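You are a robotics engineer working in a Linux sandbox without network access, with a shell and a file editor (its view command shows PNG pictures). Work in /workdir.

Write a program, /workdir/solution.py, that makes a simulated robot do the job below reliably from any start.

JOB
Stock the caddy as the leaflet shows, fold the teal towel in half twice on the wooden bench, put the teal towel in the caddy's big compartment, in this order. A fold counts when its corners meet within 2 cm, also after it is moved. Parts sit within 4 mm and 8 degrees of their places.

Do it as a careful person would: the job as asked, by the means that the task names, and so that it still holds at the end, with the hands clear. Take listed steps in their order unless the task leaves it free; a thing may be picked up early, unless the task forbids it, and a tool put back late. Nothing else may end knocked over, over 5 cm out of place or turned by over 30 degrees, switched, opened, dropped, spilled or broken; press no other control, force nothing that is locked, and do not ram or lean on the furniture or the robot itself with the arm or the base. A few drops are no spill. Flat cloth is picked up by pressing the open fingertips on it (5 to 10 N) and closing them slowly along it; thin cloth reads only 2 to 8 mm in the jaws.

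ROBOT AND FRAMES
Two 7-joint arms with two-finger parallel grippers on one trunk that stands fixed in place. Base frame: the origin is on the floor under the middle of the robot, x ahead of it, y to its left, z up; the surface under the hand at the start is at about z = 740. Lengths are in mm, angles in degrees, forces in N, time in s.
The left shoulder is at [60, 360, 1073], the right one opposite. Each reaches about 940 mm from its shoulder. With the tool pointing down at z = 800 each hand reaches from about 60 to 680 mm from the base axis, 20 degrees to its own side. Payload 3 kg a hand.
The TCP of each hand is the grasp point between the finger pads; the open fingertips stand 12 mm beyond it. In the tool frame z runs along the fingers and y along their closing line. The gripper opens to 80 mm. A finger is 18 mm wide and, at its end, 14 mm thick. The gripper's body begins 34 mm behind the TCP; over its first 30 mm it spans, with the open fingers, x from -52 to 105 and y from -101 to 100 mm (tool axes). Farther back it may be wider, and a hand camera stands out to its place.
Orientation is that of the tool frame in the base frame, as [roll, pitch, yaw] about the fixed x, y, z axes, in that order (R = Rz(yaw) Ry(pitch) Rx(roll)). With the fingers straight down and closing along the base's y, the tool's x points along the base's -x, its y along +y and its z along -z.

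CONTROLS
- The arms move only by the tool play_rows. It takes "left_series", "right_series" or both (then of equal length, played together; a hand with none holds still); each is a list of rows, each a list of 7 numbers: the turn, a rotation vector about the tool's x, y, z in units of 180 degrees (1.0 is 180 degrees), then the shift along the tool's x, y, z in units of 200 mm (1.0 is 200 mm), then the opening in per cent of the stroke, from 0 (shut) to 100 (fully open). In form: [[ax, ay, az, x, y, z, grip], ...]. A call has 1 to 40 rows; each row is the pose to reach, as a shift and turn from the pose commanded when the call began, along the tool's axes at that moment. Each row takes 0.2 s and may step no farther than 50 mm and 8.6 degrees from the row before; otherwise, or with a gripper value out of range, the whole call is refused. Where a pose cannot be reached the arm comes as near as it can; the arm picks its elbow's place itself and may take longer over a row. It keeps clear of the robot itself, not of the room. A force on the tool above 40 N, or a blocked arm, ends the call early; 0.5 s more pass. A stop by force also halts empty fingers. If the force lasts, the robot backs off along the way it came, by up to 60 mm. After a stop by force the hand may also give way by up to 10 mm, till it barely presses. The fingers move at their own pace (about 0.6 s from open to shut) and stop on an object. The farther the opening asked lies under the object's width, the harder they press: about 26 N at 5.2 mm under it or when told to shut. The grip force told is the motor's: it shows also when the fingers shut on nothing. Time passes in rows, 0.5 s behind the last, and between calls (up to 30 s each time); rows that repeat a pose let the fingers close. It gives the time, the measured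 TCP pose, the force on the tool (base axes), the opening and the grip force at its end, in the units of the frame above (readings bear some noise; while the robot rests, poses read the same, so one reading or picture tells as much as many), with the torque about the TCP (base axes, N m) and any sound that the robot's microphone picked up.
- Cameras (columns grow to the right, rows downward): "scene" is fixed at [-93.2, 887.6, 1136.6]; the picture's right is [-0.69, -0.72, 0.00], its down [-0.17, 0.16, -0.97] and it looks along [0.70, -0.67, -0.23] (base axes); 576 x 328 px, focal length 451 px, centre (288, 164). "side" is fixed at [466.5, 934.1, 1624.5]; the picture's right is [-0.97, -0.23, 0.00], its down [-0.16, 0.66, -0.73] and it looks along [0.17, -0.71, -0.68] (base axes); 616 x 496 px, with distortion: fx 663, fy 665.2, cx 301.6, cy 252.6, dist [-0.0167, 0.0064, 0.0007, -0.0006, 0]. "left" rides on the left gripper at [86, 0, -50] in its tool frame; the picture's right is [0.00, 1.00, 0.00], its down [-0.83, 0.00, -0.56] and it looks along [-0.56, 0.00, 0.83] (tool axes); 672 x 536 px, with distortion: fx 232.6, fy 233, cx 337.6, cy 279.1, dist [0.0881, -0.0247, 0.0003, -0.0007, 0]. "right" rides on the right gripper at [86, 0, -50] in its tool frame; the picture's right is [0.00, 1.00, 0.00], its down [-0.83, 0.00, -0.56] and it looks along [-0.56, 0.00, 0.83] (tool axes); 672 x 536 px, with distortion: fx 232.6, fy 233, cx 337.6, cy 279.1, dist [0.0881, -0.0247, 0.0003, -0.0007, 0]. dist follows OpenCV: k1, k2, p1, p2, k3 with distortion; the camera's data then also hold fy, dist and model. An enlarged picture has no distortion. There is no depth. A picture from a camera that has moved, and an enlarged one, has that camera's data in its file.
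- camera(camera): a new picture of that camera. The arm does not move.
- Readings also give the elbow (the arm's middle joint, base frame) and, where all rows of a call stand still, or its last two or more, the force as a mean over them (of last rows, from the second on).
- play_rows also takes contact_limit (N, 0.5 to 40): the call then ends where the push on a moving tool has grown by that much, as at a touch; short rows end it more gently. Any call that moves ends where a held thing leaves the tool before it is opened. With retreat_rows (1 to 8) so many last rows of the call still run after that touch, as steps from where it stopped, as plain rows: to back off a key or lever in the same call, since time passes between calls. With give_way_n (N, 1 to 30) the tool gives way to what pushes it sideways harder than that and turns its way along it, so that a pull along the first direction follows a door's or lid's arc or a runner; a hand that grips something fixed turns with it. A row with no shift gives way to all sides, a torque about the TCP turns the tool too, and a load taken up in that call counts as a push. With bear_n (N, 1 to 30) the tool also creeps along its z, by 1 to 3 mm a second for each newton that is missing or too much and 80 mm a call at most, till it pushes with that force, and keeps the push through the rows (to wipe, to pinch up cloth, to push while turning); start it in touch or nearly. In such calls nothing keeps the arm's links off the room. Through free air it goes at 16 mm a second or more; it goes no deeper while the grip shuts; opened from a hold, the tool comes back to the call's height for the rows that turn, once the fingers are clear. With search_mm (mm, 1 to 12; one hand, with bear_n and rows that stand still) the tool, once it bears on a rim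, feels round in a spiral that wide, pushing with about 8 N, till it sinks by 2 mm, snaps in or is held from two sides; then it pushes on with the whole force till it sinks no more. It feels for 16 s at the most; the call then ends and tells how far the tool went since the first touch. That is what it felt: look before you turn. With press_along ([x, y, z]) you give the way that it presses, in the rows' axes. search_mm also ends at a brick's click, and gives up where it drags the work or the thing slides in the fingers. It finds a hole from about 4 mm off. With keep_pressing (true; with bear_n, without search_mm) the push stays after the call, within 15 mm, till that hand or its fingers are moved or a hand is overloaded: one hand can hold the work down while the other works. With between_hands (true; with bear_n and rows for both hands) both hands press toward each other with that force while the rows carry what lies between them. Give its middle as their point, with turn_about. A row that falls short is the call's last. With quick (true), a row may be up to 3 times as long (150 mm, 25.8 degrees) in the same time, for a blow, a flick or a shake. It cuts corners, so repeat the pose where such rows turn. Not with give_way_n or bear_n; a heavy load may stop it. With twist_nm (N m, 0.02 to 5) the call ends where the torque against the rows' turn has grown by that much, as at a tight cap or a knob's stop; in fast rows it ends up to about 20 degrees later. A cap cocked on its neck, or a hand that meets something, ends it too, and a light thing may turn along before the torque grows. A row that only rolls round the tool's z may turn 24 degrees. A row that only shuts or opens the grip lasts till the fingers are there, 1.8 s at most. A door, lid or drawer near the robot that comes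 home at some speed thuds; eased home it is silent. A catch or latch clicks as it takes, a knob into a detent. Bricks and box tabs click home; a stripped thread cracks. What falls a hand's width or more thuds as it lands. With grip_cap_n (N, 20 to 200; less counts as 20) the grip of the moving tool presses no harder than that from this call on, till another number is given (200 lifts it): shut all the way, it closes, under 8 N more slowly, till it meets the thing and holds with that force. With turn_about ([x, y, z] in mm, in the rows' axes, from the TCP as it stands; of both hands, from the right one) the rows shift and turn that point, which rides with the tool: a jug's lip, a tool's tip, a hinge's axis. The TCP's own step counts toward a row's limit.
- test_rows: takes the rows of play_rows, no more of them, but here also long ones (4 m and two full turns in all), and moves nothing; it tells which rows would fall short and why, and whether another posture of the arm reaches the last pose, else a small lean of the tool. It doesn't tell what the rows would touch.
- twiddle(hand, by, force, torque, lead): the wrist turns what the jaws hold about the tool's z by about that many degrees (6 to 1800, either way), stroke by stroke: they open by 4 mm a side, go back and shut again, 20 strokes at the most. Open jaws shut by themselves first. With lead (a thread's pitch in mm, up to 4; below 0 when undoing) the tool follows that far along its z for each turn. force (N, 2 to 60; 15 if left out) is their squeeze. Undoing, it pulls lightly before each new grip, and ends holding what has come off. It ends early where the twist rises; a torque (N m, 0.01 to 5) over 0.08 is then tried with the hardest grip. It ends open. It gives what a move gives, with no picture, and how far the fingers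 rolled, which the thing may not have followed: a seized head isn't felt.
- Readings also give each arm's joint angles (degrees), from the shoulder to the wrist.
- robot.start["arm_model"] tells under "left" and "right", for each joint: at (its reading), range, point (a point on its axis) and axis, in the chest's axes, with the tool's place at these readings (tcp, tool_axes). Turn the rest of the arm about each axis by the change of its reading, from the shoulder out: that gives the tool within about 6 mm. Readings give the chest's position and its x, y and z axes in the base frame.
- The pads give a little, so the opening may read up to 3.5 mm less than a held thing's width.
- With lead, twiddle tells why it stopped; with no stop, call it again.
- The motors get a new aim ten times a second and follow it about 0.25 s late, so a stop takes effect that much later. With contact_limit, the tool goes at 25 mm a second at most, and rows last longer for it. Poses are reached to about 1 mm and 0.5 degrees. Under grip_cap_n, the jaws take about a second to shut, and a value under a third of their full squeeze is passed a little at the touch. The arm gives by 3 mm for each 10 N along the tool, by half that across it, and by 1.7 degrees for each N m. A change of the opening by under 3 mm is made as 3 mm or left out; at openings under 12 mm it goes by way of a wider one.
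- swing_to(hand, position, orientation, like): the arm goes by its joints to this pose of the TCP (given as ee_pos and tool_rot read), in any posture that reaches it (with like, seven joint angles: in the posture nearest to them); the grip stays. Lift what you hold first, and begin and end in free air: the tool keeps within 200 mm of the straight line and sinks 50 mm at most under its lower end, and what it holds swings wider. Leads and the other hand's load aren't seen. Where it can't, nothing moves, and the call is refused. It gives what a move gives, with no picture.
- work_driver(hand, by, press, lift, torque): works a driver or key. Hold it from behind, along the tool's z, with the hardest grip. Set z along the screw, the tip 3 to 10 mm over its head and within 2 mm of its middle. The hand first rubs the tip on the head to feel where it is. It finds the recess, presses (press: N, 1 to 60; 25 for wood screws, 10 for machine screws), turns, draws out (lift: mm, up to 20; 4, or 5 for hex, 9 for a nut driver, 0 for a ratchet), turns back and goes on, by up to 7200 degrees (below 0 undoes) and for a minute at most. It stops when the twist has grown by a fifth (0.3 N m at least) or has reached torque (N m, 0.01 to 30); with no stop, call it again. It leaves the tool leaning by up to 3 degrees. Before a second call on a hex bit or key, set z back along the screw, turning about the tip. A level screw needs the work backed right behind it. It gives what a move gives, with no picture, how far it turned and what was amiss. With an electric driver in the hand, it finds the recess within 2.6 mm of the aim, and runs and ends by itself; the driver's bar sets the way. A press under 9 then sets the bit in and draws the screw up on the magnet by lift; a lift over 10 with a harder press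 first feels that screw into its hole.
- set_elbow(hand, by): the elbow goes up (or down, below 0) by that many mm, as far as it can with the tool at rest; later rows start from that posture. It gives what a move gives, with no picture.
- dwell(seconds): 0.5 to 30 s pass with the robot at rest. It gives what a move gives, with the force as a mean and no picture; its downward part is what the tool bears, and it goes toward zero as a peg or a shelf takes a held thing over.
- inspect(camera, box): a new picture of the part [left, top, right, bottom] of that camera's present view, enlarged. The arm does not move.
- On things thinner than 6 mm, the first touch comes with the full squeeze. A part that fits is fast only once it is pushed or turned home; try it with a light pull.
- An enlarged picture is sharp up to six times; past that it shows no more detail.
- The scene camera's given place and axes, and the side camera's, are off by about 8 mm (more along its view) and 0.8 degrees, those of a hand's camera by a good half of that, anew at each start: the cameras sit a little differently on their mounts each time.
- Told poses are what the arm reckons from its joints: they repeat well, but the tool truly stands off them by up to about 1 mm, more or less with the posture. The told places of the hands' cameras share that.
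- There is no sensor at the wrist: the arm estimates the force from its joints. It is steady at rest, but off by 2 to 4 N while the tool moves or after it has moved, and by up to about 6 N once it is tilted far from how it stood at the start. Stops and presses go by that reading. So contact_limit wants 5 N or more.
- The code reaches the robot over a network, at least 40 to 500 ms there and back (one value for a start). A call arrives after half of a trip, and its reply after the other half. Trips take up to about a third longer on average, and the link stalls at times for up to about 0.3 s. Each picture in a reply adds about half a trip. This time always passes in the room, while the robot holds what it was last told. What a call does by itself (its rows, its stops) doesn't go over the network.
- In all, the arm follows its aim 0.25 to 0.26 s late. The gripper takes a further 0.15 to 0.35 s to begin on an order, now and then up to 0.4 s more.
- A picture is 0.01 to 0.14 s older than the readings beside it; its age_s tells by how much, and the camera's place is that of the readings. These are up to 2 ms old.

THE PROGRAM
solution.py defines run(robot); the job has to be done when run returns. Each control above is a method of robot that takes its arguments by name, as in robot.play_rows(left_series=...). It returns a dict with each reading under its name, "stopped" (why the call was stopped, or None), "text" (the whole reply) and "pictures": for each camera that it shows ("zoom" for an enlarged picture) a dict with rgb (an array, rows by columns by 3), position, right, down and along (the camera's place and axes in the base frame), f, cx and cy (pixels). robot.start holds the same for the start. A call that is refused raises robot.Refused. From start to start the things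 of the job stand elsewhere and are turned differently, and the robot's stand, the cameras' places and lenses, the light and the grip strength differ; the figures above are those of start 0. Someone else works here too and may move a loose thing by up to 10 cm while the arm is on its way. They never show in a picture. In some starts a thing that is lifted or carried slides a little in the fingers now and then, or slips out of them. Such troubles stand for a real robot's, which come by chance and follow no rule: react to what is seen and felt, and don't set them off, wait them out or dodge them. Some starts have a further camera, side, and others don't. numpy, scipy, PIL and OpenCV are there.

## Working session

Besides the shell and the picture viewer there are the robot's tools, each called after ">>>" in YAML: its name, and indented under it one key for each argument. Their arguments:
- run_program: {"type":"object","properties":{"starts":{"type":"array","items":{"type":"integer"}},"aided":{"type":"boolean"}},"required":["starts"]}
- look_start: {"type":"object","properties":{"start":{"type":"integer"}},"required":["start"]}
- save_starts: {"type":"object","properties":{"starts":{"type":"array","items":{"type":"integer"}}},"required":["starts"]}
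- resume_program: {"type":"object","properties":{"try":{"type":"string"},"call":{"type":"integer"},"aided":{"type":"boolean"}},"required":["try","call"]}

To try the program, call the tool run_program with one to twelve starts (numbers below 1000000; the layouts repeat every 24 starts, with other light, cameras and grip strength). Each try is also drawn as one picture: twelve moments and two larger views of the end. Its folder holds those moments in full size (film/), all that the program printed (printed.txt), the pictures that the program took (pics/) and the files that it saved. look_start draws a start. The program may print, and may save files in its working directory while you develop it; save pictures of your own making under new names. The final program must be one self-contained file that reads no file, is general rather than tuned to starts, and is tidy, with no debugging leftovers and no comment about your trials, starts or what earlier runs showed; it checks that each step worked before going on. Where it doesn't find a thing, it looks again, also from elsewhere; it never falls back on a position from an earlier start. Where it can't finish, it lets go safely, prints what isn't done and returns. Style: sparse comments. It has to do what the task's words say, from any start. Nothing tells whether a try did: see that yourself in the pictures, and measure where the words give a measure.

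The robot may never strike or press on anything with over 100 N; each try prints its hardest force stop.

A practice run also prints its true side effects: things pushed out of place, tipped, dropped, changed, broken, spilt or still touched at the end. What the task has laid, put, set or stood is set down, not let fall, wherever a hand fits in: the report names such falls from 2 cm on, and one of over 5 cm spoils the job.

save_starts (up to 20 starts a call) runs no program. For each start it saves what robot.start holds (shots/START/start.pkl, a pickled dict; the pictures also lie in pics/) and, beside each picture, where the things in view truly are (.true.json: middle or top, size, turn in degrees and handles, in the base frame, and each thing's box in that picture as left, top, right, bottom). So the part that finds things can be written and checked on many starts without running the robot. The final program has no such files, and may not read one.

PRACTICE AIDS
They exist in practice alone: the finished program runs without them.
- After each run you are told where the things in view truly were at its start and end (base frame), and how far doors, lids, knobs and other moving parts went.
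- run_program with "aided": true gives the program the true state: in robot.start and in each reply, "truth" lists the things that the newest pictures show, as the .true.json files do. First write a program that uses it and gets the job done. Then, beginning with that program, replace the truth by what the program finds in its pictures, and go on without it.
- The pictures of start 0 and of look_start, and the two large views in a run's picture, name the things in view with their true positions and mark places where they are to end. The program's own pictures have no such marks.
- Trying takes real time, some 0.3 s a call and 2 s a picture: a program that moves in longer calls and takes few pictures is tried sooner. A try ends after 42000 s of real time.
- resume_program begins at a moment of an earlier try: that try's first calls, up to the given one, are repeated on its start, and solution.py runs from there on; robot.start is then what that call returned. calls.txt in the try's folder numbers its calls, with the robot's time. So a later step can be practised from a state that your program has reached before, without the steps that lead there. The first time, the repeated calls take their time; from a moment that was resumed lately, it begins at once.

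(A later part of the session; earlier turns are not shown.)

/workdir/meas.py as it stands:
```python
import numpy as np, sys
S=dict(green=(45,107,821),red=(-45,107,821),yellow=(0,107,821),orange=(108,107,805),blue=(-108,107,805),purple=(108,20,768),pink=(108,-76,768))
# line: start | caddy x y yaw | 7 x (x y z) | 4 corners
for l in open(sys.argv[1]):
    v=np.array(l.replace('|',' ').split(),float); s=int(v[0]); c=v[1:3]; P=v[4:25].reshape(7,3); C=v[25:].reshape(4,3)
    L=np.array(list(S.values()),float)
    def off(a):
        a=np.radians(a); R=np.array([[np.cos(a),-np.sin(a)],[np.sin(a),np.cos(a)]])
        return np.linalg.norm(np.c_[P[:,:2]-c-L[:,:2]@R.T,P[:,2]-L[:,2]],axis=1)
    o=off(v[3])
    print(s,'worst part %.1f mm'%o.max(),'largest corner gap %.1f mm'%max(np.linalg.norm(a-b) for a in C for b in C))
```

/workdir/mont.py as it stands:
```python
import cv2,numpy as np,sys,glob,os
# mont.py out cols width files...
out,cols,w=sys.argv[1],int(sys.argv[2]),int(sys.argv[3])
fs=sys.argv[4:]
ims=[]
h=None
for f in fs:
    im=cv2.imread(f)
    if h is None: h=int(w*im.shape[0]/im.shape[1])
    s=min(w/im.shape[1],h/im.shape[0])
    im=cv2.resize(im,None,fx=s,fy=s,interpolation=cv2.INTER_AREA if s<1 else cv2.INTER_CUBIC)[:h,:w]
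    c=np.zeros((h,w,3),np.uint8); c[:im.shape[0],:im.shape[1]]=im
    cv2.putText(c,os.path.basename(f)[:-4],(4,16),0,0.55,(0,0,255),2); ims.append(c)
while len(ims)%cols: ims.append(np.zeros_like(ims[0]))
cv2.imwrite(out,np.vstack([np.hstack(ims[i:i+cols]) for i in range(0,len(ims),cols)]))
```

>>> run_program:
  starts: [1044,1045,1046,1047,1048,1049,1050,1051,1052,1053,1054,1055]
  aided: false

```text
start 1044: the program ran to its end; ended at 569 s after 291 calls; force stops 0; side effects: none; picture: runs/081_start1044/film.png
truly, at the start (base frame, mm): grey caddy middle [728.0, 109.0, 762.0], turned -178.0 degrees; green brush middle [652.0, 425.0, 758.0], turned -90.0 degrees; red brush middle [652.0, 385.0, 758.0], turned -90.0 degrees; yellow brush middle [652.0, 345.0, 758.0], turned -90.0 degrees; orange bottle middle [881.0, 508.0, 801.0], turned 46.0 degrees; blue bottle middle [858.0, 351.0, 805.0], turned -90.0 degrees; purple jar middle [784.0, 349.0, 768.0], turned -90.0 degrees; pink jar middle [784.0, 421.0, 768.0], turned -90.0 degrees; teal towel middle [719.0, -330.0, 763.0], its own corners [[733.0, -319.0, 741.0], [799.0, -386.0, 741.0], [743.0, -368.0, 787.0], [608.0, -233.0, 741.0]], 31% lying open; wooden bench top [930.0, 150.0, 740.0], turned -90.0 degrees; caddy's big compartment top [762.0, 138.0, 744.0], turned -178.0 degrees
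truly, at the end (base frame, mm): grey caddy middle [711.0, 109.0, 762.0], turned -177.0 degrees; green brush middle [673.0, 1.0, 821.0], turned -174.0 degrees; red brush middle [762.0, 6.0, 821.0], turned -142.0 degrees; yellow brush middle [717.0, 3.0, 821.0], turned -172.0 degrees; orange bottle middle [611.0, -3.0, 805.0], turned -7.0 degrees; blue bottle middle [825.0, 9.0, 805.0], turned -94.0 degrees; purple jar middle [605.0, 85.0, 768.0], turned -81.0 degrees; pink jar middle [599.0, 179.0, 768.0], turned -68.0 degrees; teal towel middle [734.0, 139.0, 748.0], its own corners [[797.0, 214.0, 749.0], [803.0, 213.0, 748.0], [803.0, 211.0, 746.0], [795.0, 211.0, 745.0]], 27% lying open; wooden bench top [930.0, 150.0, 740.0], turned -90.0 degrees; caddy's big compartment top [745.0, 139.0, 744.0], turned -177.0 degrees; white drying tray middle [730.0, 385.0, 749.0], turned -90.0 degrees; caddy leaflet middle [1033.0, 139.0, 873.0], turned -97.0 degrees
Done: the caddy is stocked, and the towel lies folded in its big compartment.

start 1045: the program ran to its end; ended at 525 s after 285 calls; force stops 0; side effects: none; picture: runs/081_start1045/film.png
truly, at the start (base frame, mm): grey caddy middle [702.0, 123.0, 762.0], turned -78.0 degrees; green brush middle [652.0, 425.0, 758.0], turned -90.0 degrees; red brush middle [652.0, 385.0, 758.0], turned -90.0 degrees; yellow brush middle [652.0, 345.0, 758.0], turned -90.0 degrees; orange bottle middle [853.0, 526.0, 801.0], turned 115.0 degrees; blue bottle middle [858.0, 351.0, 805.0], turned -90.0 degrees; purple jar middle [784.0, 349.0, 768.0], turned -90.0 degrees; pink jar middle [784.0, 421.0, 768.0], turned -90.0 degrees; teal towel middle [670.0, -253.0, 761.0], its own corners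 [[688.0, -242.0, 741.0], [750.0, -300.0, 741.0], [687.0, -294.0, 800.0], [565.0, -172.0, 741.0]], 29% lying open; wooden bench top [930.0, 150.0, 740.0], turned -90.0 degrees; caddy's big compartment top [668.0, 151.0, 744.0], turned -78.0 degrees; white drying tray middle [730.0, 385.0, 749.0], turned -90.0 degrees
truly, at the end (base frame, mm): grey caddy middle [702.0, 123.0, 762.0], turned -78.0 degrees; green brush middle [815.0, 101.0, 821.0], turned -127.0 degrees; red brush middle [796.0, 189.0, 821.0], turned -94.0 degrees; yellow brush middle [806.0, 146.0, 821.0], turned -139.0 degrees; orange bottle middle [829.0, 40.0, 805.0], turned 72.0 degrees; blue bottle middle [783.0, 252.0, 805.0], turned -97.0 degrees; purple jar middle [743.0, 21.0, 768.0], turned -49.0 degrees; pink jar middle [649.0, 2.0, 768.0], turned -108.0 degrees; teal towel middle [668.0, 137.0, 748.0], its own corners [[586.0, 190.0, 749.0], [586.0, 196.0, 747.0], [586.0, 192.0, 746.0], [589.0, 183.0, 745.0]], 27% lying open; wooden bench top [930.0, 150.0, 740.0], turned -90.0 degrees; caddy's big compartment top [667.0, 151.0, 744.0], turned -78.0 degrees; white drying tray middle [730.0, 385.0, 749.0], turned -90.0 degrees; caddy leaflet middle [1044.0, 278.0, 873.0], turned -97.0 degrees
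Done: the caddy is stocked, and the towel lies folded in its big compartment.

start 1046: the program ran to its end; ended at 571 s after 311 calls; force stops 0; side effects: none; picture: runs/081_start1046/film.png
truly, at the start (base frame, mm): grey caddy middle [720.0, 16.0, 762.0], turned -79.0 degrees; green brush middle [652.0, 325.0, 758.0], turned -90.0 degrees; red brush middle [652.0, 285.0, 758.0], turned -90.0 degrees; yellow brush middle [652.0, 245.0, 758.0], turned -90.0 degrees; orange bottle middle [887.0, 391.0, 801.0], turned 49.0 degrees; blue bottle middle [858.0, 251.0, 805.0], turned -90.0 degrees; purple jar middle [784.0, 249.0, 768.0], turned -90.0 degrees; pink jar middle [784.0, 321.0, 768.0], turned -90.0 degrees; teal towel middle [744.0, -402.0, 759.0], its own corners [[762.0, -409.0, 741.0], [774.0, -503.0, 741.0], [735.0, -454.0, 781.0], [688.0, -275.0, 741.0]], 31% lying open; wooden bench top [930.0, 50.0, 740.0], turned -90.0 degrees; caddy's big compartment top [686.0, 45.0, 744.0], turned -79.0 degrees; white drying tray middle [730.0, 285.0, 749.0], turned -90.0 degrees
truly, at the end (base frame, mm): grey caddy middle [719.0, 18.0, 762.0], turned -79.0 degrees; green brush middle [832.0, -6.0, 821.0], turned -125.0 degrees; red brush middle [815.0, 83.0, 821.0], turned -104.0 degrees; yellow brush middle [823.0, 39.0, 821.0], turned -130.0 degrees; orange bottle middle [843.0, -69.0, 805.0], turned -62.0 degrees; blue bottle middle [803.0, 145.0, 805.0], turned -98.0 degrees; purple jar middle [759.0, -84.0, 768.0], turned -59.0 degrees; pink jar middle [665.0, -102.0, 768.0], turned -99.0 degrees; teal towel middle [688.0, 60.0, 748.0], its own corners [[763.0, -7.0, 746.0], [763.0, 0.0, 745.0], [788.0, 45.0, 745.0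], [763.0, -8.0, 751.0]], 30% lying open; wooden bench top [930.0, 50.0, 740.0], turned -90.0 degrees; caddy's big compartment top [685.0, 47.0, 744.0], turned -79.0 degrees; white drying tray middle [730.0, 284.0, 749.0], turned -90.0 degrees; caddy leaflet middle [1061.0, -2.0, 873.0], turned -81.0 degrees
Done: the caddy is stocked, and the towel lies folded in its big compartment.

start 1047: the program ran to its end; ended at 628 s after 326 calls; force stops 0; side effects: none; picture: runs/081_start1047/film.png
truly, at the start (base frame, mm): grey caddy middle [738.0, -65.0, 762.0], turned 142.0 degrees; green brush middle [652.0, 275.0, 758.0], turned -90.0 degrees; red brush middle [652.0, 235.0, 758.0], turned -90.0 degrees; yellow brush middle [652.0, 195.0, 758.0], turned -90.0 degrees; orange bottle middle [932.0, 357.0, 801.0], turned -46.0 degrees; blue bottle middle [858.0, 201.0, 805.0], turned -90.0 degrees; purple jar middle [784.0, 199.0, 768.0], turned -90.0 degrees; pink jar middle [784.0, 271.0, 768.0], turned -90.0 degrees; teal towel middle [680.0, -484.0, 761.0], its own corners [[697.0, -478.0, 742.0], [758.0, -556.0, 741.0], [713.0, -519.0, 796.0], [566.0, -396.0, 741.0]], 30% lying open; wooden bench top [930.0, 0.0, 740.0], turned -90.0 degrees; caddy's big compartment top [782.0, -65.0, 744.0], turned 142.0 degrees; white drying tray middle [730.0, 235.0, 749.0], turned -90.0 degrees
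truly, at the end (base frame, mm): grey caddy middle [737.0, -66.0, 762.0], turned 142.0 degrees; green brush middle [634.0, -122.0, 821.0], turned 140.0 degrees; red brush middle [706.0, -178.0, 821.0], turned -174.0 degrees; yellow brush middle [671.0, -149.0, 821.0], turned 159.0 degrees; orange bottle middle [585.0, -83.0, 805.0], turned -149.0 degrees; blue bottle middle [756.0, -217.0, 805.0], turned 83.0 degrees; purple jar middle [640.0, -16.0, 768.0], turned -102.0 degrees; pink jar middle [699.0, 60.0, 768.0], turned -72.0 degrees; teal towel middle [770.0, -52.0, 748.0], its own corners [[863.0, -35.0, 745.0], [866.0, -31.0, 751.0], [870.0, -38.0, 749.0], [864.0, -37.0, 747.0]], 28% lying open; wooden bench top [930.0, 0.0, 740.0], turned -90.0 degrees; caddy's big compartment top [781.0, -66.0, 744.0], turned 142.0 degrees; white drying tray middle [730.0, 235.0, 749.0], turned -90.0 degrees; caddy leaflet middle [1070.0, -1.0, 873.0], turned -94.0 degrees
Done: the caddy is stocked, and the towel lies folded in its big compartment.

start 1048: the program ran to its end; ended at 612 s after 335 calls; force stops 0; side effects: none; picture: runs/081_start1048/film.png
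truly, at the start (base frame, mm): grey caddy middle [730.0, -27.0, 762.0], turned 8.0 degrees; green brush middle [652.0, 325.0, 758.0], turned -90.0 degrees; red brush middle [652.0, 285.0, 758.0], turned -90.0 degrees; yellow brush middle [652.0, 245.0, 758.0], turned -90.0 degrees; orange bottle middle [858.0, 319.0, 805.0], turned -90.0 degrees; blue bottle middle [845.0, 202.0, 801.0], turned -33.0 degrees; purple jar middle [784.0, 249.0, 768.0], turned -90.0 degrees; pink jar middle [784.0, 321.0, 768.0], turned -90.0 degrees; teal towel middle [712.0, -384.0, 760.0], its own corners [[727.0, -360.0, 741.0], [802.0, -414.0, 754.0], [753.0, -421.0, 765.0], [597.0, -332.0, 741.0]], 31% lying open; wooden bench top [930.0, 50.0, 740.0], turned -90.0 degrees; caddy's big compartment top [699.0, -59.0, 744.0], turned 8.0 degrees; white drying tray middle [730.0, 285.0, 749.0], turned -90.0 degrees
truly, at the end (base frame, mm): grey caddy middle [730.0, -26.0, 762.0], turned 8.0 degrees; green brush middle [760.0, 87.0, 821.0], turned -147.0 degrees; red brush middle [671.0, 74.0, 821.0], turned -142.0 degrees; yellow brush middle [716.0, 80.0, 821.0], turned -140.0 degrees; orange bottle middle [822.0, 94.0, 805.0], turned -84.0 degrees; blue bottle middle [609.0, 64.0, 805.0], turned -50.0 degrees; purple jar middle [834.0, 9.0, 768.0], turned -127.0 degrees; pink jar middle [847.0, -88.0, 768.0], turned -5.0 degrees; teal towel middle [683.0, -58.0, 748.0], its own corners [[737.0, 20.0, 750.0], [746.0, 19.0, 746.0], [741.0, 23.0, 746.0], [736.0, 24.0, 745.0]], 27% lying open; wooden bench top [930.0, 50.0, 740.0], turned -90.0 degrees; caddy's big compartment top [699.0, -59.0, 744.0], turned 8.0 degrees; white drying tray middle [730.0, 285.0, 749.0], turned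 -90.0 degrees; caddy leaflet middle [1033.0, -7.0, 873.0], turned -84.0 degrees
Done: the caddy is stocked, and the towel lies folded in its big compartment.

start 1049: the program ran to its end; ended at 628 s after 349 calls; force stops 0; side effects: none; picture: runs/081_start1049/film.png
truly, at the start (base frame, mm): grey caddy middle [741.0, -44.0, 762.0], turned -121.0 degrees; green brush middle [652.0, 275.0, 758.0], turned -90.0 degrees; red brush middle [652.0, 235.0, 758.0], turned -90.0 degrees; yellow brush middle [652.0, 195.0, 758.0], turned -90.0 degrees; orange bottle middle [864.0, 347.0, 801.0], turned -133.0 degrees; blue bottle middle [858.0, 201.0, 805.0], turned -90.0 degrees; purple jar middle [784.0, 199.0, 768.0], turned -90.0 degrees; pink jar middle [784.0, 271.0, 768.0], turned -90.0 degrees; teal towel middle [769.0, -411.0, 761.0], its own corners [[787.0, -421.0, 741.0], [771.0, -494.0, 742.0], [802.0, -441.0, 789.0], [709.0, -292.0, 741.0]], 26% lying open; wooden bench top [930.0, 0.0, 740.0], turned -90.0 degrees; caddy's big compartment top [736.0, 1.0, 744.0], turned -121.0 degrees; white drying tray middle [730.0, 235.0, 749.0], turned -90.0 degrees
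truly, at the end (base frame, mm): grey caddy middle [721.0, -44.0, 762.0], turned -121.0 degrees; green brush middle [790.0, -137.0, 821.0], turned -117.0 degrees; red brush middle [836.0, -60.0, 821.0], turned -142.0 degrees; yellow brush middle [813.0, -99.0, 821.0], turned 165.0 degrees; orange bottle middle [756.0, -192.0, 805.0], turned -91.0 degrees; blue bottle middle [868.0, -5.0, 805.0], turned -157.0 degrees; purple jar middle [683.0, -145.0, 768.0], turned -90.0 degrees; pink jar middle [601.0, -97.0, 768.0], turned -140.0 degrees; teal towel middle [703.0, -9.0, 748.0], its own corners [[672.0, 83.0, 745.0], [676.0, 85.0, 750.0], [680.0, 89.0, 749.0], [679.0, 84.0, 747.0]], 28% lying open; caddy's big compartment top [715.0, 1.0, 744.0], turned -121.0 degrees; white drying tray middle [730.0, 235.0, 749.0], turned -90.0 degrees; caddy leaflet middle [1056.0, 29.0, 873.0], turned -87.0 degrees
Done: the caddy is stocked, and the towel lies folded in its big compartment.

start 1050: the program ran to its end; ended at 582 s after 309 calls; force stops 0; side effects: none; picture: runs/081_start1050/film.png
truly, at the start (base frame, mm): grey caddy middle [738.0, -57.0, 762.0], turned 124.0 degrees; green brush middle [652.0, 275.0, 758.0], turned -90.0 degrees; red brush middle [652.0, 235.0, 758.0], turned -90.0 degrees; yellow brush middle [652.0, 195.0, 758.0], turned -90.0 degrees; orange bottle middle [839.0, 383.0, 801.0], turned 124.0 degrees; blue bottle middle [858.0, 201.0, 805.0], turned -90.0 degrees; purple jar middle [784.0, 199.0, 768.0], turned -90.0 degrees; pink jar middle [784.0, 271.0, 768.0], turned -90.0 degrees; teal towel middle [714.0, -494.0, 761.0], its own corners [[724.0, -475.0, 741.0], [807.0, -534.0, 741.0], [747.0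, -526.0, 787.0], [582.0, -445.0, 741.0]], 31% lying open; wooden bench top [930.0, 0.0, 740.0], turned -90.0 degrees; caddy's big compartment top [780.0, -70.0, 744.0], turned 124.0 degrees
truly, at the end (base frame, mm): grey caddy middle [738.0, -57.0, 762.0], turned 124.0 degrees; green brush middle [623.0, -80.0, 821.0], turned -101.0 degrees; red brush middle [674.0, -155.0, 821.0], turned 173.0 degrees; yellow brush middle [650.0, -118.0, 821.0], turned -111.0 degrees; orange bottle middle [590.0, -28.0, 805.0], turned 158.0 degrees; blue bottle middle [709.0, -206.0, 805.0], turned -5.0 degrees; purple jar middle [661.0, 21.0, 768.0], turned -126.0 degrees; pink jar middle [740.0, 75.0, 768.0], turned -85.0 degrees; teal towel middle [775.0, -59.0, 748.0], its own corners [[873.0, -75.0, 751.0], [872.0, -73.0, 746.0], [873.0, -67.0, 745.0], [870.0, -69.0, 752.0]], 28% lying open; wooden bench top [930.0, 0.0, 740.0], turned -90.0 degrees; caddy's big compartment top [781.0, -70.0, 744.0], turned 124.0 degrees; white drying tray middle [730.0, 235.0, 749.0], turned -90.0 degrees; caddy leaflet middle [1075.0, 64.0, 873.0], turned -98.0 degrees
Done: the caddy is stocked, and the towel lies folded in its big compartment.

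start 1051: the program ran to its end; ended at 599 s after 328 calls; force stops 0; side effects: none; picture: runs/081_start1051/film.png
truly, at the start (base frame, mm): grey caddy middle [731.0, 67.0, 762.0], turned -169.0 degrees; green brush middle [652.0, 375.0, 758.0], turned -90.0 degrees; red brush middle [652.0, 335.0, 758.0], turned -90.0 degrees; yellow brush middle [652.0, 295.0, 758.0], turned -90.0 degrees; orange bottle middle [858.0, 369.0, 805.0], turned -90.0 degrees; blue bottle middle [861.0, 312.0, 805.0], turned -123.0 degrees; purple jar middle [784.0, 299.0, 768.0], turned -90.0 degrees; pink jar middle [784.0, 371.0, 768.0], turned -90.0 degrees; teal towel middle [672.0, -261.0, 761.0], its own corners [[682.0, -239.0, 741.0], [733.0, -328.0, 741.0], [714.0, -280.0, 787.0], [559.0, -172.0, 741.0]], 28% lying open; wooden bench top [930.0, 100.0, 740.0], turned -90.0 degrees; caddy's big compartment top [760.0, 101.0, 744.0], turned -169.0 degrees; white drying tray middle [730.0, 335.0, 749.0], turned -90.0 degrees
truly, at the end (base frame, mm): grey caddy middle [696.0, 68.0, 762.0], turned -168.0 degrees; green brush middle [674.0, -45.0, 821.0], turned -161.0 degrees; red brush middle [761.0, -27.0, 821.0], turned -175.0 degrees; yellow brush middle [718.0, -36.0, 821.0], turned -166.0 degrees; orange bottle middle [612.0, -58.0, 805.0], turned -111.0 degrees; blue bottle middle [824.0, -15.0, 805.0], turned 115.0 degrees; purple jar middle [595.0, 27.0, 768.0], turned -100.0 degrees; pink jar middle [574.0, 121.0, 768.0], turned -43.0 degrees; teal towel middle [711.0, 103.0, 748.0], its own corners [[762.0, 187.0, 752.0], [767.0, 183.0, 750.0], [764.0, 187.0, 747.0], [759.0, 185.0, 745.0]], 27% lying open; wooden bench top [930.0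, 100.0, 740.0], turned -90.0 degrees; caddy's big compartment top [724.0, 103.0, 744.0], turned -168.0 degrees; white drying tray middle [730.0, 335.0, 749.0], turned -90.0 degrees; caddy leaflet middle [1045.0, 128.0, 873.0], turned -81.0 degrees
Done: the caddy is stocked, and the towel lies folded in its big compartment.

start 1052: the program ran to its end; ended at 587 s after 275 calls; force stops 0; side effects: none; picture: runs/081_start1052/film.png
truly, at the start (base frame, mm): grey caddy middle [748.0, 154.0, 762.0], turned -124.0 degrees; green brush middle [652.0, 475.0, 758.0], turned -90.0 degrees; red brush middle [652.0, 435.0, 758.0], turned -90.0 degrees; yellow brush middle [652.0, 395.0, 758.0], turned -90.0 degrees; orange bottle middle [855.0, 454.0, 805.0], turned -99.0 degrees; blue bottle middle [858.0, 401.0, 805.0], turned -90.0 degrees; purple jar middle [784.0, 399.0, 768.0], turned -90.0 degrees; pink jar middle [784.0, 471.0, 768.0], turned -90.0 degrees; teal towel middle [675.0, -214.0, 759.0], its own corners [[693.0, -212.0, 741.0], [728.0, -285.0, 741.0], [655.0, -281.0, 775.0], [610.0, -79.0, 741.0]], 32% lying open; wooden bench top [930.0, 200.0, 740.0], turned -90.0 degrees; caddy's big compartment top [744.0, 199.0, 744.0], turned -124.0 degrees; white drying tray middle [730.0, 435.0, 749.0], turned -90.0 degrees
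truly, at the end (base frame, mm): grey caddy middle [747.0, 154.0, 762.0], turned -124.0 degrees; green brush middle [811.0, 58.0, 821.0], turned -130.0 degrees; red brush middle [861.0, 133.0, 821.0], turned -168.0 degrees; yellow brush middle [837.0, 95.0, 821.0], turned -118.0 degrees; orange bottle middle [777.0, 4.0, 805.0], turned -78.0 degrees; blue bottle middle [896.0, 186.0, 805.0], turned 165.0 degrees; purple jar middle [705.0, 53.0, 768.0], turned -101.0 degrees; pink jar middle [624.0, 107.0, 768.0], turned -149.0 degrees; teal towel middle [735.0, 187.0, 748.0], its own corners [[710.0, 280.0, 745.0], [713.0, 282.0, 750.0], [716.0, 285.0, 749.0], [715.0, 281.0, 746.0]], 27% lying open; wooden bench top [930.0, 200.0, 740.0], turned -90.0 degrees; caddy's big compartment top [744.0, 199.0, 744.0], turned -124.0 degrees; white drying tray middle [730.0, 434.0, 749.0], turned -90.0 degrees; caddy leaflet middle [1063.0, 181.0, 873.0], turned -90.0 degrees
Done: the caddy is stocked, and the towel lies folded in its big compartment.

start 1053: the program ran to its end; ended at 732 s after 410 calls; force stops 0; side effects: none; picture: runs/081_start1053/film.png
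truly, at the start (base frame, mm): grey caddy middle [729.0, -1.0, 762.0], turned -165.0 degrees; green brush middle [652.0, 325.0, 758.0], turned -90.0 degrees; red brush middle [652.0, 285.0, 758.0], turned -90.0 degrees; yellow brush middle [652.0, 245.0, 758.0], turned -90.0 degrees; orange bottle middle [902.0, 416.0, 801.0], turned 96.0 degrees; blue bottle middle [858.0, 251.0, 805.0], turned -90.0 degrees; purple jar middle [784.0, 249.0, 768.0], turned -90.0 degrees; pink jar middle [784.0, 321.0, 768.0], turned -90.0 degrees; teal towel middle [712.0, -405.0, 761.0], its own corners [[725.0, -366.0, 741.0], [786.0, -460.0, 741.0], [722.0, -458.0, 788.0], [601.0, -316.0, 741.0]], 31% lying open; wooden bench top [930.0, 50.0, 740.0], turned -90.0 degrees; caddy's big compartment top [756.0, 36.0, 744.0], turned -165.0 degrees; white drying tray middle [730.0, 285.0, 749.0], turned -90.0 degrees
truly, at the end (base frame, mm): grey caddy middle [711.0, 0.0, 762.0], turned -165.0 degrees; green brush middle [696.0, -115.0, 821.0], turned -163.0 degrees; red brush middle [783.0, -91.0, 821.0], turned -150.0 degrees; yellow brush middle [740.0, -104.0, 821.0], turned -153.0 degrees; orange bottle middle [636.0, -132.0, 805.0], turned 64.0 degrees; blue bottle middle [842.0, -75.0, 805.0], turned -118.0 degrees; purple jar middle [613.0, -48.0, 768.0], turned -73.0 degrees; pink jar middle [586.0, 44.0, 768.0], turned 125.0 degrees; teal towel middle [723.0, 37.0, 748.0], its own corners [[768.0, 124.0, 752.0], [775.0, 119.0, 750.0], [772.0, 123.0, 746.0], [764.0, 122.0, 745.0]], 27% lying open; wooden bench top [930.0, 50.0, 740.0], turned -90.0 degrees; caddy's big compartment top [737.0, 36.0, 744.0], turned -165.0 degrees; white drying tray middle [730.0,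 285.0, 749.0], turned -90.0 degrees; caddy leaflet middle [1039.0, 21.0, 873.0], turned -89.0 degrees
Done: the caddy is stocked, and the towel lies folded in its big compartment.

start 1054: the program ran to its end; ended at 540 s after 305 calls; force stops 1, the hardest at 40 N; side effects: none; picture: runs/081_start1054/film.png
truly, at the start (base frame, mm): grey caddy middle [702.0, 162.0, 762.0], turned -80.0 degrees; green brush middle [652.0, 475.0, 758.0], turned -90.0 degrees; red brush middle [652.0, 435.0, 758.0], turned -90.0 degrees; yellow brush middle [652.0, 395.0, 758.0], turned -90.0 degrees; orange bottle middle [825.0, 577.0, 801.0], turned 90.0 degrees; blue bottle middle [858.0, 401.0, 805.0], turned -90.0 degrees; purple jar middle [784.0, 399.0, 768.0], turned -90.0 degrees; pink jar middle [784.0, 471.0, 768.0], turned -90.0 degrees; teal towel middle [669.0, -221.0, 759.0], its own corners [[694.0, -191.0, 741.0], [755.0, -284.0, 741.0], [635.0, -312.0, 767.0], [578.0, -135.0, 741.0]], 35% lying open; wooden bench top [930.0, 200.0, 740.0], turned -90.0 degrees; caddy's big compartment top [668.0, 192.0, 744.0], turned -80.0 degrees; white drying tray middle [730.0, 435.0, 749.0], turned -90.0 degrees
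truly, at the end (base frame, mm): grey caddy middle [701.0, 162.0, 762.0], turned -80.0 degrees; green brush middle [815.0, 136.0, 821.0], turned -124.0 degrees; red brush middle [799.0, 226.0, 821.0], turned -83.0 degrees; yellow brush middle [807.0, 181.0, 821.0], turned -132.0 degrees; orange bottle middle [826.0, 73.0, 805.0], turned 35.0 degrees; blue bottle middle [788.0, 287.0, 805.0], turned -106.0 degrees; purple jar middle [740.0, 61.0, 768.0], turned -91.0 degrees; pink jar middle [644.0, 42.0, 768.0], turned -109.0 degrees; teal towel middle [671.0, 204.0, 750.0], its own corners [[746.0, 140.0, 747.0], [747.0, 142.0, 745.0], [750.0, 150.0, 745.0], [741.0, 148.0, 749.0]], 26% lying open; wooden bench top [930.0, 200.0, 740.0], turned -90.0 degrees; caddy's big compartment top [668.0, 192.0, 744.0], turned -80.0 degrees; white drying tray middle [730.0, 434.0, 749.0], turned -90.0 degrees; caddy leaflet middle [1060.0, 193.0, 873.0], turned -84.0 degrees
Done: the caddy is stocked, and the towel lies folded in its big compartment.

start 1055: the program ran to its end; ended at 527 s after 284 calls; force stops 0; side effects: none; picture: runs/081_start1055/film.png
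truly, at the start (base frame, mm): grey caddy middle [761.0, -15.0, 762.0], turned 80.0 degrees; green brush middle [652.0, 325.0, 758.0], turned -90.0 degrees; red brush middle [652.0, 285.0, 758.0], turned -90.0 degrees; yellow brush middle [652.0, 245.0, 758.0], turned -90.0 degrees; orange bottle middle [858.0, 319.0, 805.0], turned -90.0 degrees; blue bottle middle [858.0, 251.0, 805.0], turned -90.0 degrees; purple jar middle [784.0, 249.0, 768.0], turned -90.0 degrees; pink jar middle [784.0, 321.0, 768.0], turned -90.0 degrees; teal towel middle [675.0, -389.0, 760.0], its own corners [[693.0, -356.0, 744.0], [747.0, -450.0, 741.0], [689.0, -429.0, 793.0], [582.0, -299.0, 741.0]], 30% lying open; wooden bench top [930.0, 50.0, 740.0], turned -90.0 degrees; caddy's big compartment top [783.0, -54.0, 744.0], turned 80.0 degrees
truly, at the end (base frame, mm): grey caddy middle [761.0, -14.0, 762.0], turned 80.0 degrees; green brush middle [663.0, 49.0, 821.0], turned -161.0 degrees; red brush middle [647.0, -39.0, 821.0], turned -151.0 degrees; yellow brush middle [655.0, 5.0, 821.0], turned -147.0 degrees; orange bottle middle [675.0, 111.0, 805.0], turned -117.0 degrees; blue bottle middle [637.0, -101.0, 805.0], turned -53.0 degrees; purple jar middle [760.0, 95.0, 768.0], turned 177.0 degrees; pink jar middle [855.0, 78.0, 768.0], turned -52.0 degrees; teal towel middle [786.0, -34.0, 748.0], its own corners [[859.0, -103.0, 749.0], [860.0, -101.0, 746.0], [863.0, -93.0, 745.0], [854.0, -98.0, 751.0]], 26% lying open; wooden bench top [930.0, 50.0, 740.0], turned -90.0 degrees; caddy's big compartment top [782.0, -54.0, 744.0], turned 80.0 degrees; caddy leaflet middle [1045.0, 59.0, 873.0], turned -91.0 degrees; white drying tray middle [730.0, 285.0, 749.0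], turned -90.0 degrees
Done: the caddy is stocked, and the towel lies folded in its big compartment.
```

```bash
cd /workdir && cat > m081.txt <<'E'
1044|711 109 -177|673 1 821 762 6 821 717 3 821 611 -3 805 825 9 805 605 85 768 599 179 768|797 214 749 803 213 748 803 211 746 795 211 745
1045|702 123 -78|815 101 821 796 189 821 806 146 821 829 40 805 783 252 805 743 21 768 649 2 768|586 190 749 586 196 747 586 192 746 589 183 745
1046|719 18 -79|832 -6 821 815 83 821 823 39 821 843 -69 805 803 145 805 759 -84 768 665 -102 768|763 -7 746 763 0 745 788 45 745 763 -8 751
1047|737 -66 142|634 -122 821 706 -178 821 671 -149 821 585 -83 805 756 -217 805 640 -16 768 699 60 768|863 -35 745 866 -31 751 870 -38 749 864 -37 747
1048|730 -26 8|760 87 821 671 74 821 716 80 821 822 94 805 609 64 805 834 9 768 847 -88 768|737 20 750 746 19 746 741 23 746 736 24 745
1049|721 -44 -121|790 -137 821 836 -60 821 813 -99 821 756 -192 805 868 -5 805 683 -145 768 601 -97 768|672 83 745 676 85 750 680 89 749 679 84 747
1050|738 -57 124|623 -80 821 674 -155 821 650 -118 821 590 -28 805 709 -206 805 661 21 768 740 75 768|873 -75 751 872 -73 746 873 -67 745 870 -69 752
1051|696 68 -168|674 -45 821 761 -27 821 718 -36 821 612 -58 805 824 -15 805 595 27 768 574 121 768|762 187 752 767 183 750 764 187 747 759 185 745
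1052|747 154 -124|811 58 821 861 133 821 837 95 821 777 4 805 896 186 805 705 53 768 624 107 768|710 280 745 713 282 750 716 285 749 715 281 746
1053|711 0 -165|696 -115 821 783 -91 821 740 -104 821 636 -132 805 842 -75 805 613 -48 768 586 44 768|768 124 752 775 119 750 772 123 746 764 122 745
1054|701 162 -80|815 136 821 799 226 821 807 181 821 826 73 805 788 287 805 740 61 768 644 42 768|746 140 747 747 142 745 750 150 745 741 148 749
1055|761 -14 80|663 49 821 647 -39 821 655 5 821 675 111 805 637 -101 805 760 95 768 855 78 768|859 -103 749 860 -101 746 863 -93 745 854 -98 751
E
python3 meas.py m081.txt; ls runs/081_start1046/pics/*.png | tail -14; tail -60 runs/081_start1046/calls.txt | tr '\n' ';'; python3 mont.py m.png 4 480 $(ls runs/081_start1046/pics/*.png | tail -16)
```

```text
1044 worst part 2.3 mm largest corner gap 8.8 mm
1045 worst part 1.6 mm largest corner gap 13.5 mm
1046 worst part 2.2 mm largest corner gap 58.9 mm
1047 worst part 1.8 mm largest corner gap 8.6 mm
1048 worst part 1.8 mm largest corner gap 11.2 mm
1049 worst part 1.9 mm largest corner gap 10.8 mm
1050 worst part 1.4 mm largest corner gap 10.0 mm
1051 worst part 1.3 mm largest corner gap 9.6 mm
1052 worst part 2.3 mm largest corner gap 8.8 mm
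1053 worst part 1.8 mm largest corner gap 12.4 mm
1054 worst part 2.0 mm largest corner gap 11.0 mm
1055 worst part 1.2 mm largest corner gap 11.9 mm
runs/081_start1046/pics/292_right.png
runs/081_start1046/pics/301_right.png
runs/081_start1046/pics/306_right.png
runs/081_start1046/pics/310_right.png
runs/081_start1046/pics/312_right.png
runs/081_start1046/pics/315_right.png
runs/081_start1046/pics/323_right.png
runs/081_start1046/pics/328_right.png
runs/081_start1046/pics/333_right.png
runs/081_start1046/pics/335_right.png
runs/081_start1046/pics/338_right.png
runs/081_start1046/pics/341_right.png
runs/081_start1046/pics/346_right.png
runs/081_start1046/pics/355_left.png
252 438.5 s camera;253 441.1 s play_rows;254 442.6 s play_rows;255 446.0 s play_rows;256 447.4 s play_rows;257 448.2 s play_rows;258 452.9 s swing_to;259 457.2 s play_rows;260 457.3 s camera;261 457.6 s test_rows;262 459.5 s play_rows;263 460.9 s play_rows;264 462.9 s play_rows;265 463.0 s camera;266 465.0 s play_rows;267 466.0 s play_rows;268 468.0 s play_rows;269 468.2 s camera;270 470.4 s play_rows;271 470.5 s camera;272 472.2 s play_rows;273 476.4 s play_rows;274 476.5 s camera;275 480.2 s play_rows;276 482.5 s play_rows;277 484.6 s play_rows;278 486.0 s play_rows;279 487.4 s play_rows;280 489.2 s play_rows;281 489.4 s camera;282 493.8 s test_rows;283 498.0 s play_rows;284 499.4 s play_rows;285 501.4 s play_rows;286 501.5 s camera;287 504.4 s play_rows;288 505.4 s play_rows;289 509.8 s play_rows;290 509.9 s camera;291 513.1 s play_rows;292 513.3 s camera;293 516.9 s test_rows;294 522.4 s play_rows;295 522.5 s camera;296 524.2 s play_rows;297 528.5 s play_rows;298 528.6 s camera;299 531.5 s play_rows;300 539.9 s play_rows;301 543.5 s play_rows;302 543.7 s camera;303 546.5 s play_rows;304 553.2 s play_rows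;305 554.8 s play_rows;306 557.1 s play_rows;307 558.7 s play_rows;308 565.7 s play_rows;309 569.4 s play_rows;310 569.5 s camera;311 571.1 s play_rows;
```

View /workdir/m.png

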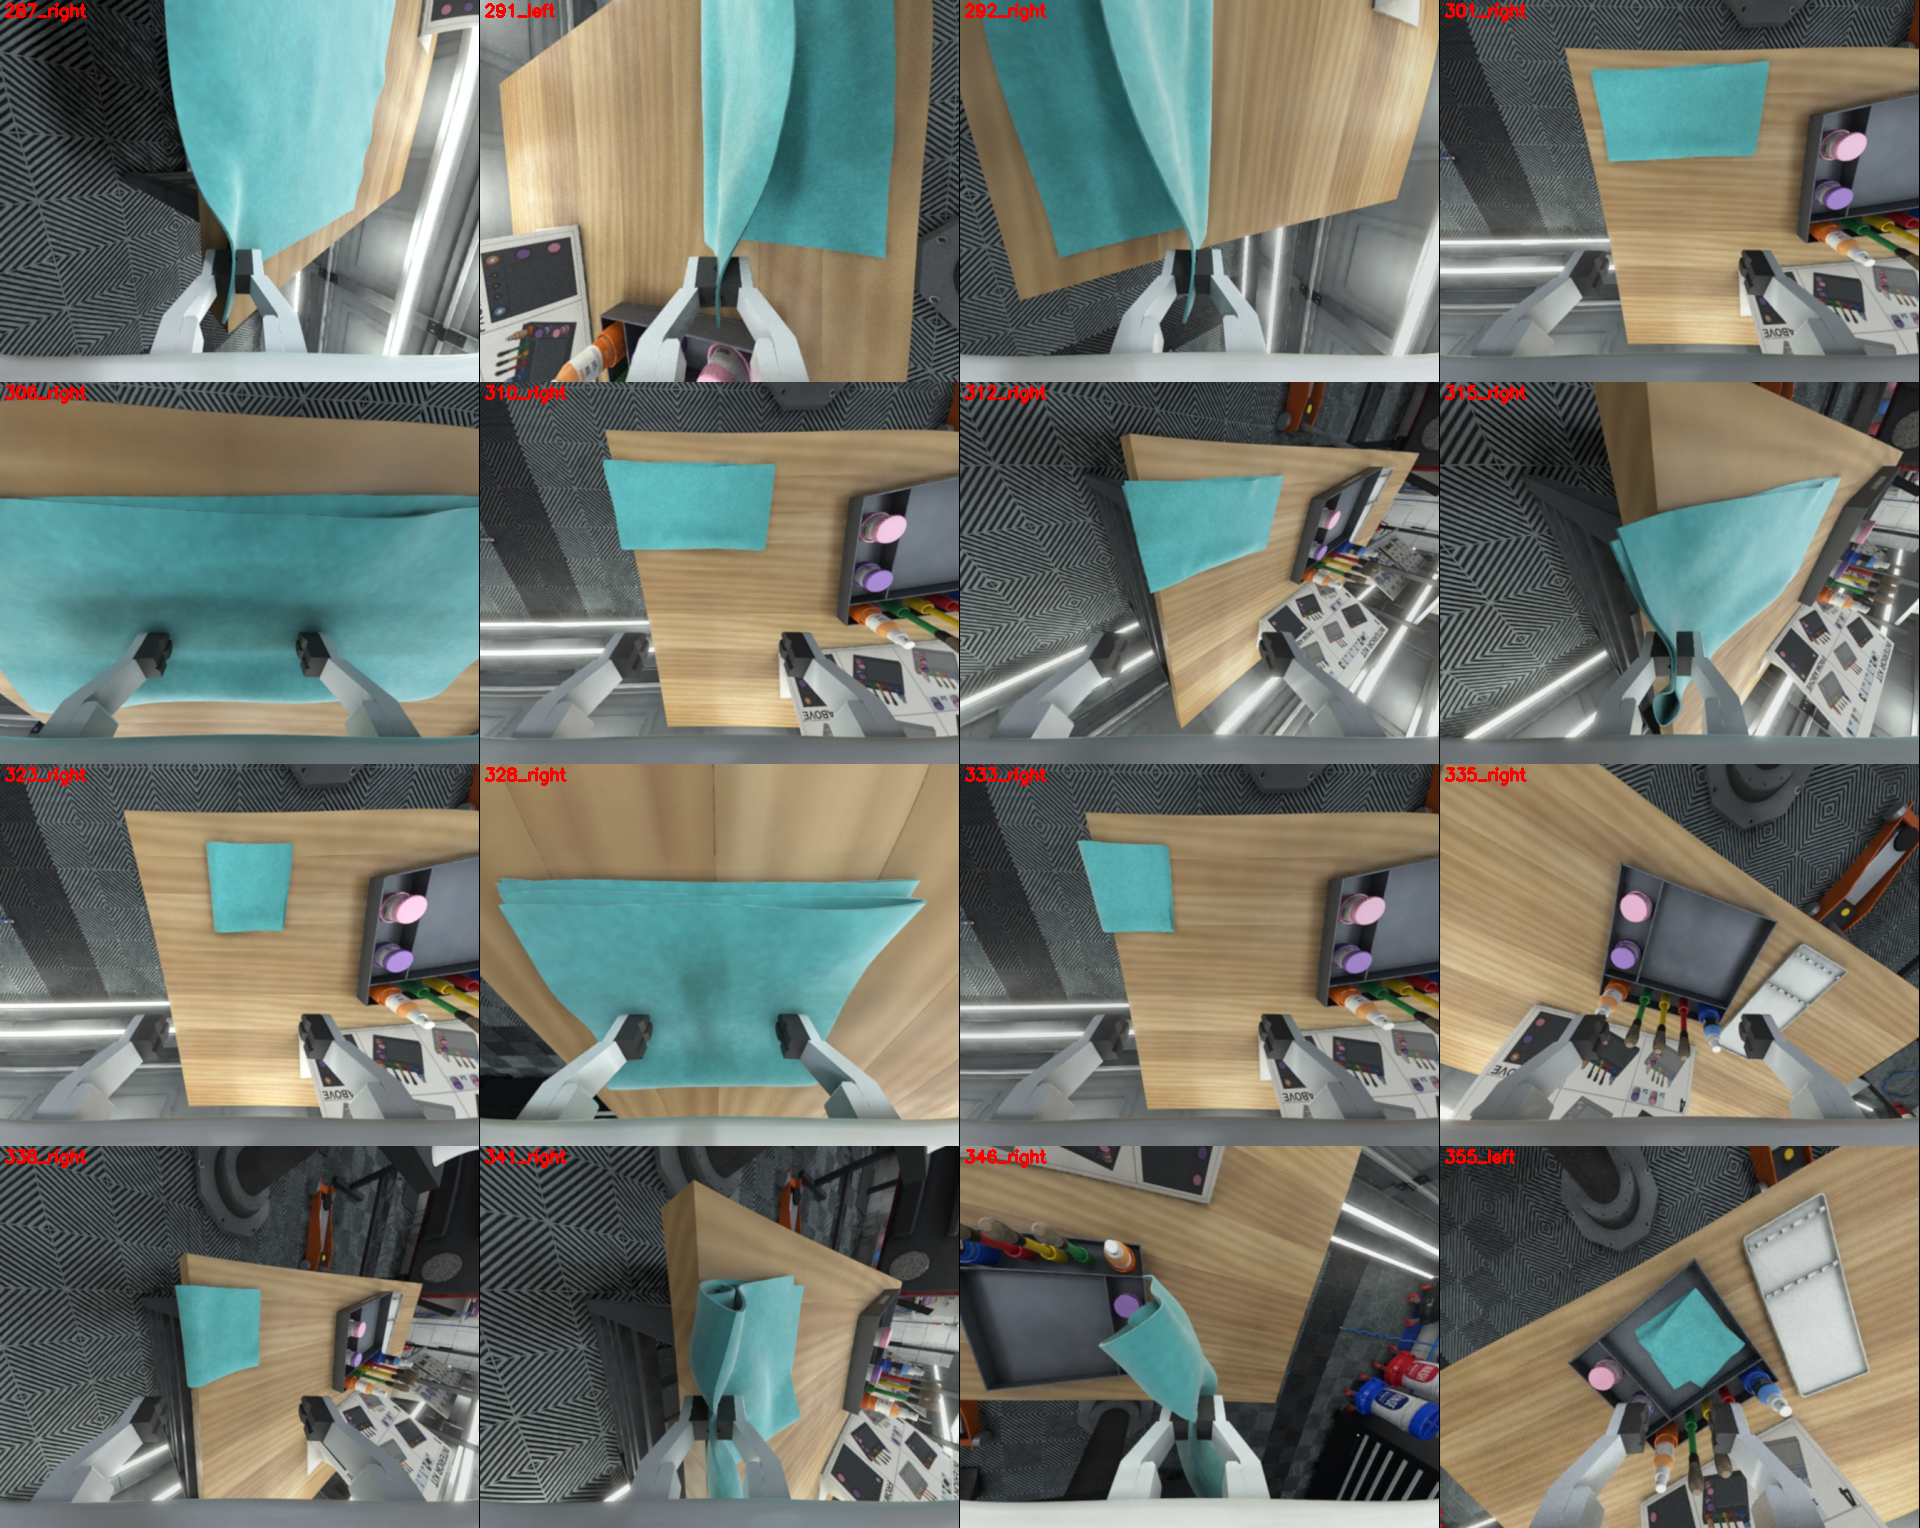

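```bash
cd /workdir && python3 - <<'E'
import cv2,glob,numpy as np
ims=[]
for s in (1046,1054,1045,1055):
    f=sorted(glob.glob(f'runs/081_start{s}/pics/*_left.png'))[-1]
    im=cv2.imread(f)[130:390,210:470]; im=cv2.resize(im,(480,480),interpolation=cv2.INTER_CUBIC); cv2.putText(im,str(s),(5,20),0,.7,(0,0,255),2); ims.append(im)
cv2.imwrite('m.png',np.hstack(ims))
E
cat runs/081_start1054/printed.txt; grep -n -i "stop\|force" runs/081_start1054/calls.txt | head; ls runs/081_start1054 runs/081_start1054/film; cat q30.py | head -40
```

```text
Done: the caddy is stocked, and the towel lies folded in its big compartment.
runs/081_start1054:
calls.txt
film
film.png
pics
printed.txt
solution.py

runs/081_start1054/film:
00_0s.png
01_25s.png
02_50s.png
03_77s.png
04_102s.png
05_132s.png
06_181s.png
07_229s.png
08_290s.png
09_361s.png
10_449s.png
11_540s.png
def run(robot):
    global DEV_TOWEL
    DEV_TOWEL = False
    robot = Spy(robot); hands = Hands(robot); hands.grip[LEFT] = 0.0
    room = Room(np.array([520., -420.]), Caddy((747, 155), -123.3)); room.stocked = list(KINDS)
    hand, way, hold = LEFT, 0, tool(-90, 0)
    spot = (hands.p(hand) + FINGERTIP * hands.R(hand)[:, 2])[:2]
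    A = about("z", room.caddy.yaw)
    def see(tag):
        robot.camera(camera=hand)
        C = np.array(robot.truth["teal towel"]["own_corners"])
        note(tag, (hands.p(hand) - at(room.caddy.xy, 0)) @ A, "|", (C - at(room.caddy.xy, 0)) @ A, max(dist(a, b) for a in C for b in C))
    laying = layings(hand, 0, room)[0][1]
    if SHIFT:
        P = lambda *steps: [holding_hem(hold, spot - off * toward(way), z, LEAN, way, grip) for off, z, grip in steps]
        hands.go(hand, *P((2, 742, 20), (5, 738, 40), (12, 730, 60), (30, 730, 70), (55, 745, OPEN)), step=10)
        spot = spot + SHIFT * toward(way + 90)
        hands.go(hand, *P((50, 740, OPEN))); hands.go(hand, *P(*SCOOP), step=14)
    lifting = [holding_hem(hold, spot + far * toward(way), z, lean, way) for far, z, lean in ((25, 790, 32), (60, 860, 20), (65, 910, 15))]
    carrying = way_on(hands, hand, lifting, laying)
    hands.go(hand, *lifting, step=20)
    hands.go(hand, *carrying[:-1], step=25, turn=5)
    w0 = room.caddy.yaw + 180; mid = room.caddy.compartment()
    def pose(far, z, lean, yaw=0, aside=0, tilt=0):
        return holding_hem(tool(-90, tilt), mid + far * toward(w0) + (aside + SHIFT) * toward(w0 + 90), z, lean, w0 + yaw)
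    def go(*ps, step=10, tag=None):
        hands.go(hand, *ps, step=step, turn=5)
        if tag: see(tag)
    def trial(lean=15, yaw=0, aside=0, z=879, lean2=10, far=150):
        go(pose(far, 915, lean, yaw, aside), step=25)
        go(pose(far, z, lean, yaw, aside), step=20, tag="hangs")
        go(pose(95, z - 7, lean + (lean2 - lean) * 0.3, yaw * 0.8, aside * 0.5), pose(20, 826, lean2, 0, 0), tag="in")
    trial(**KW)
```

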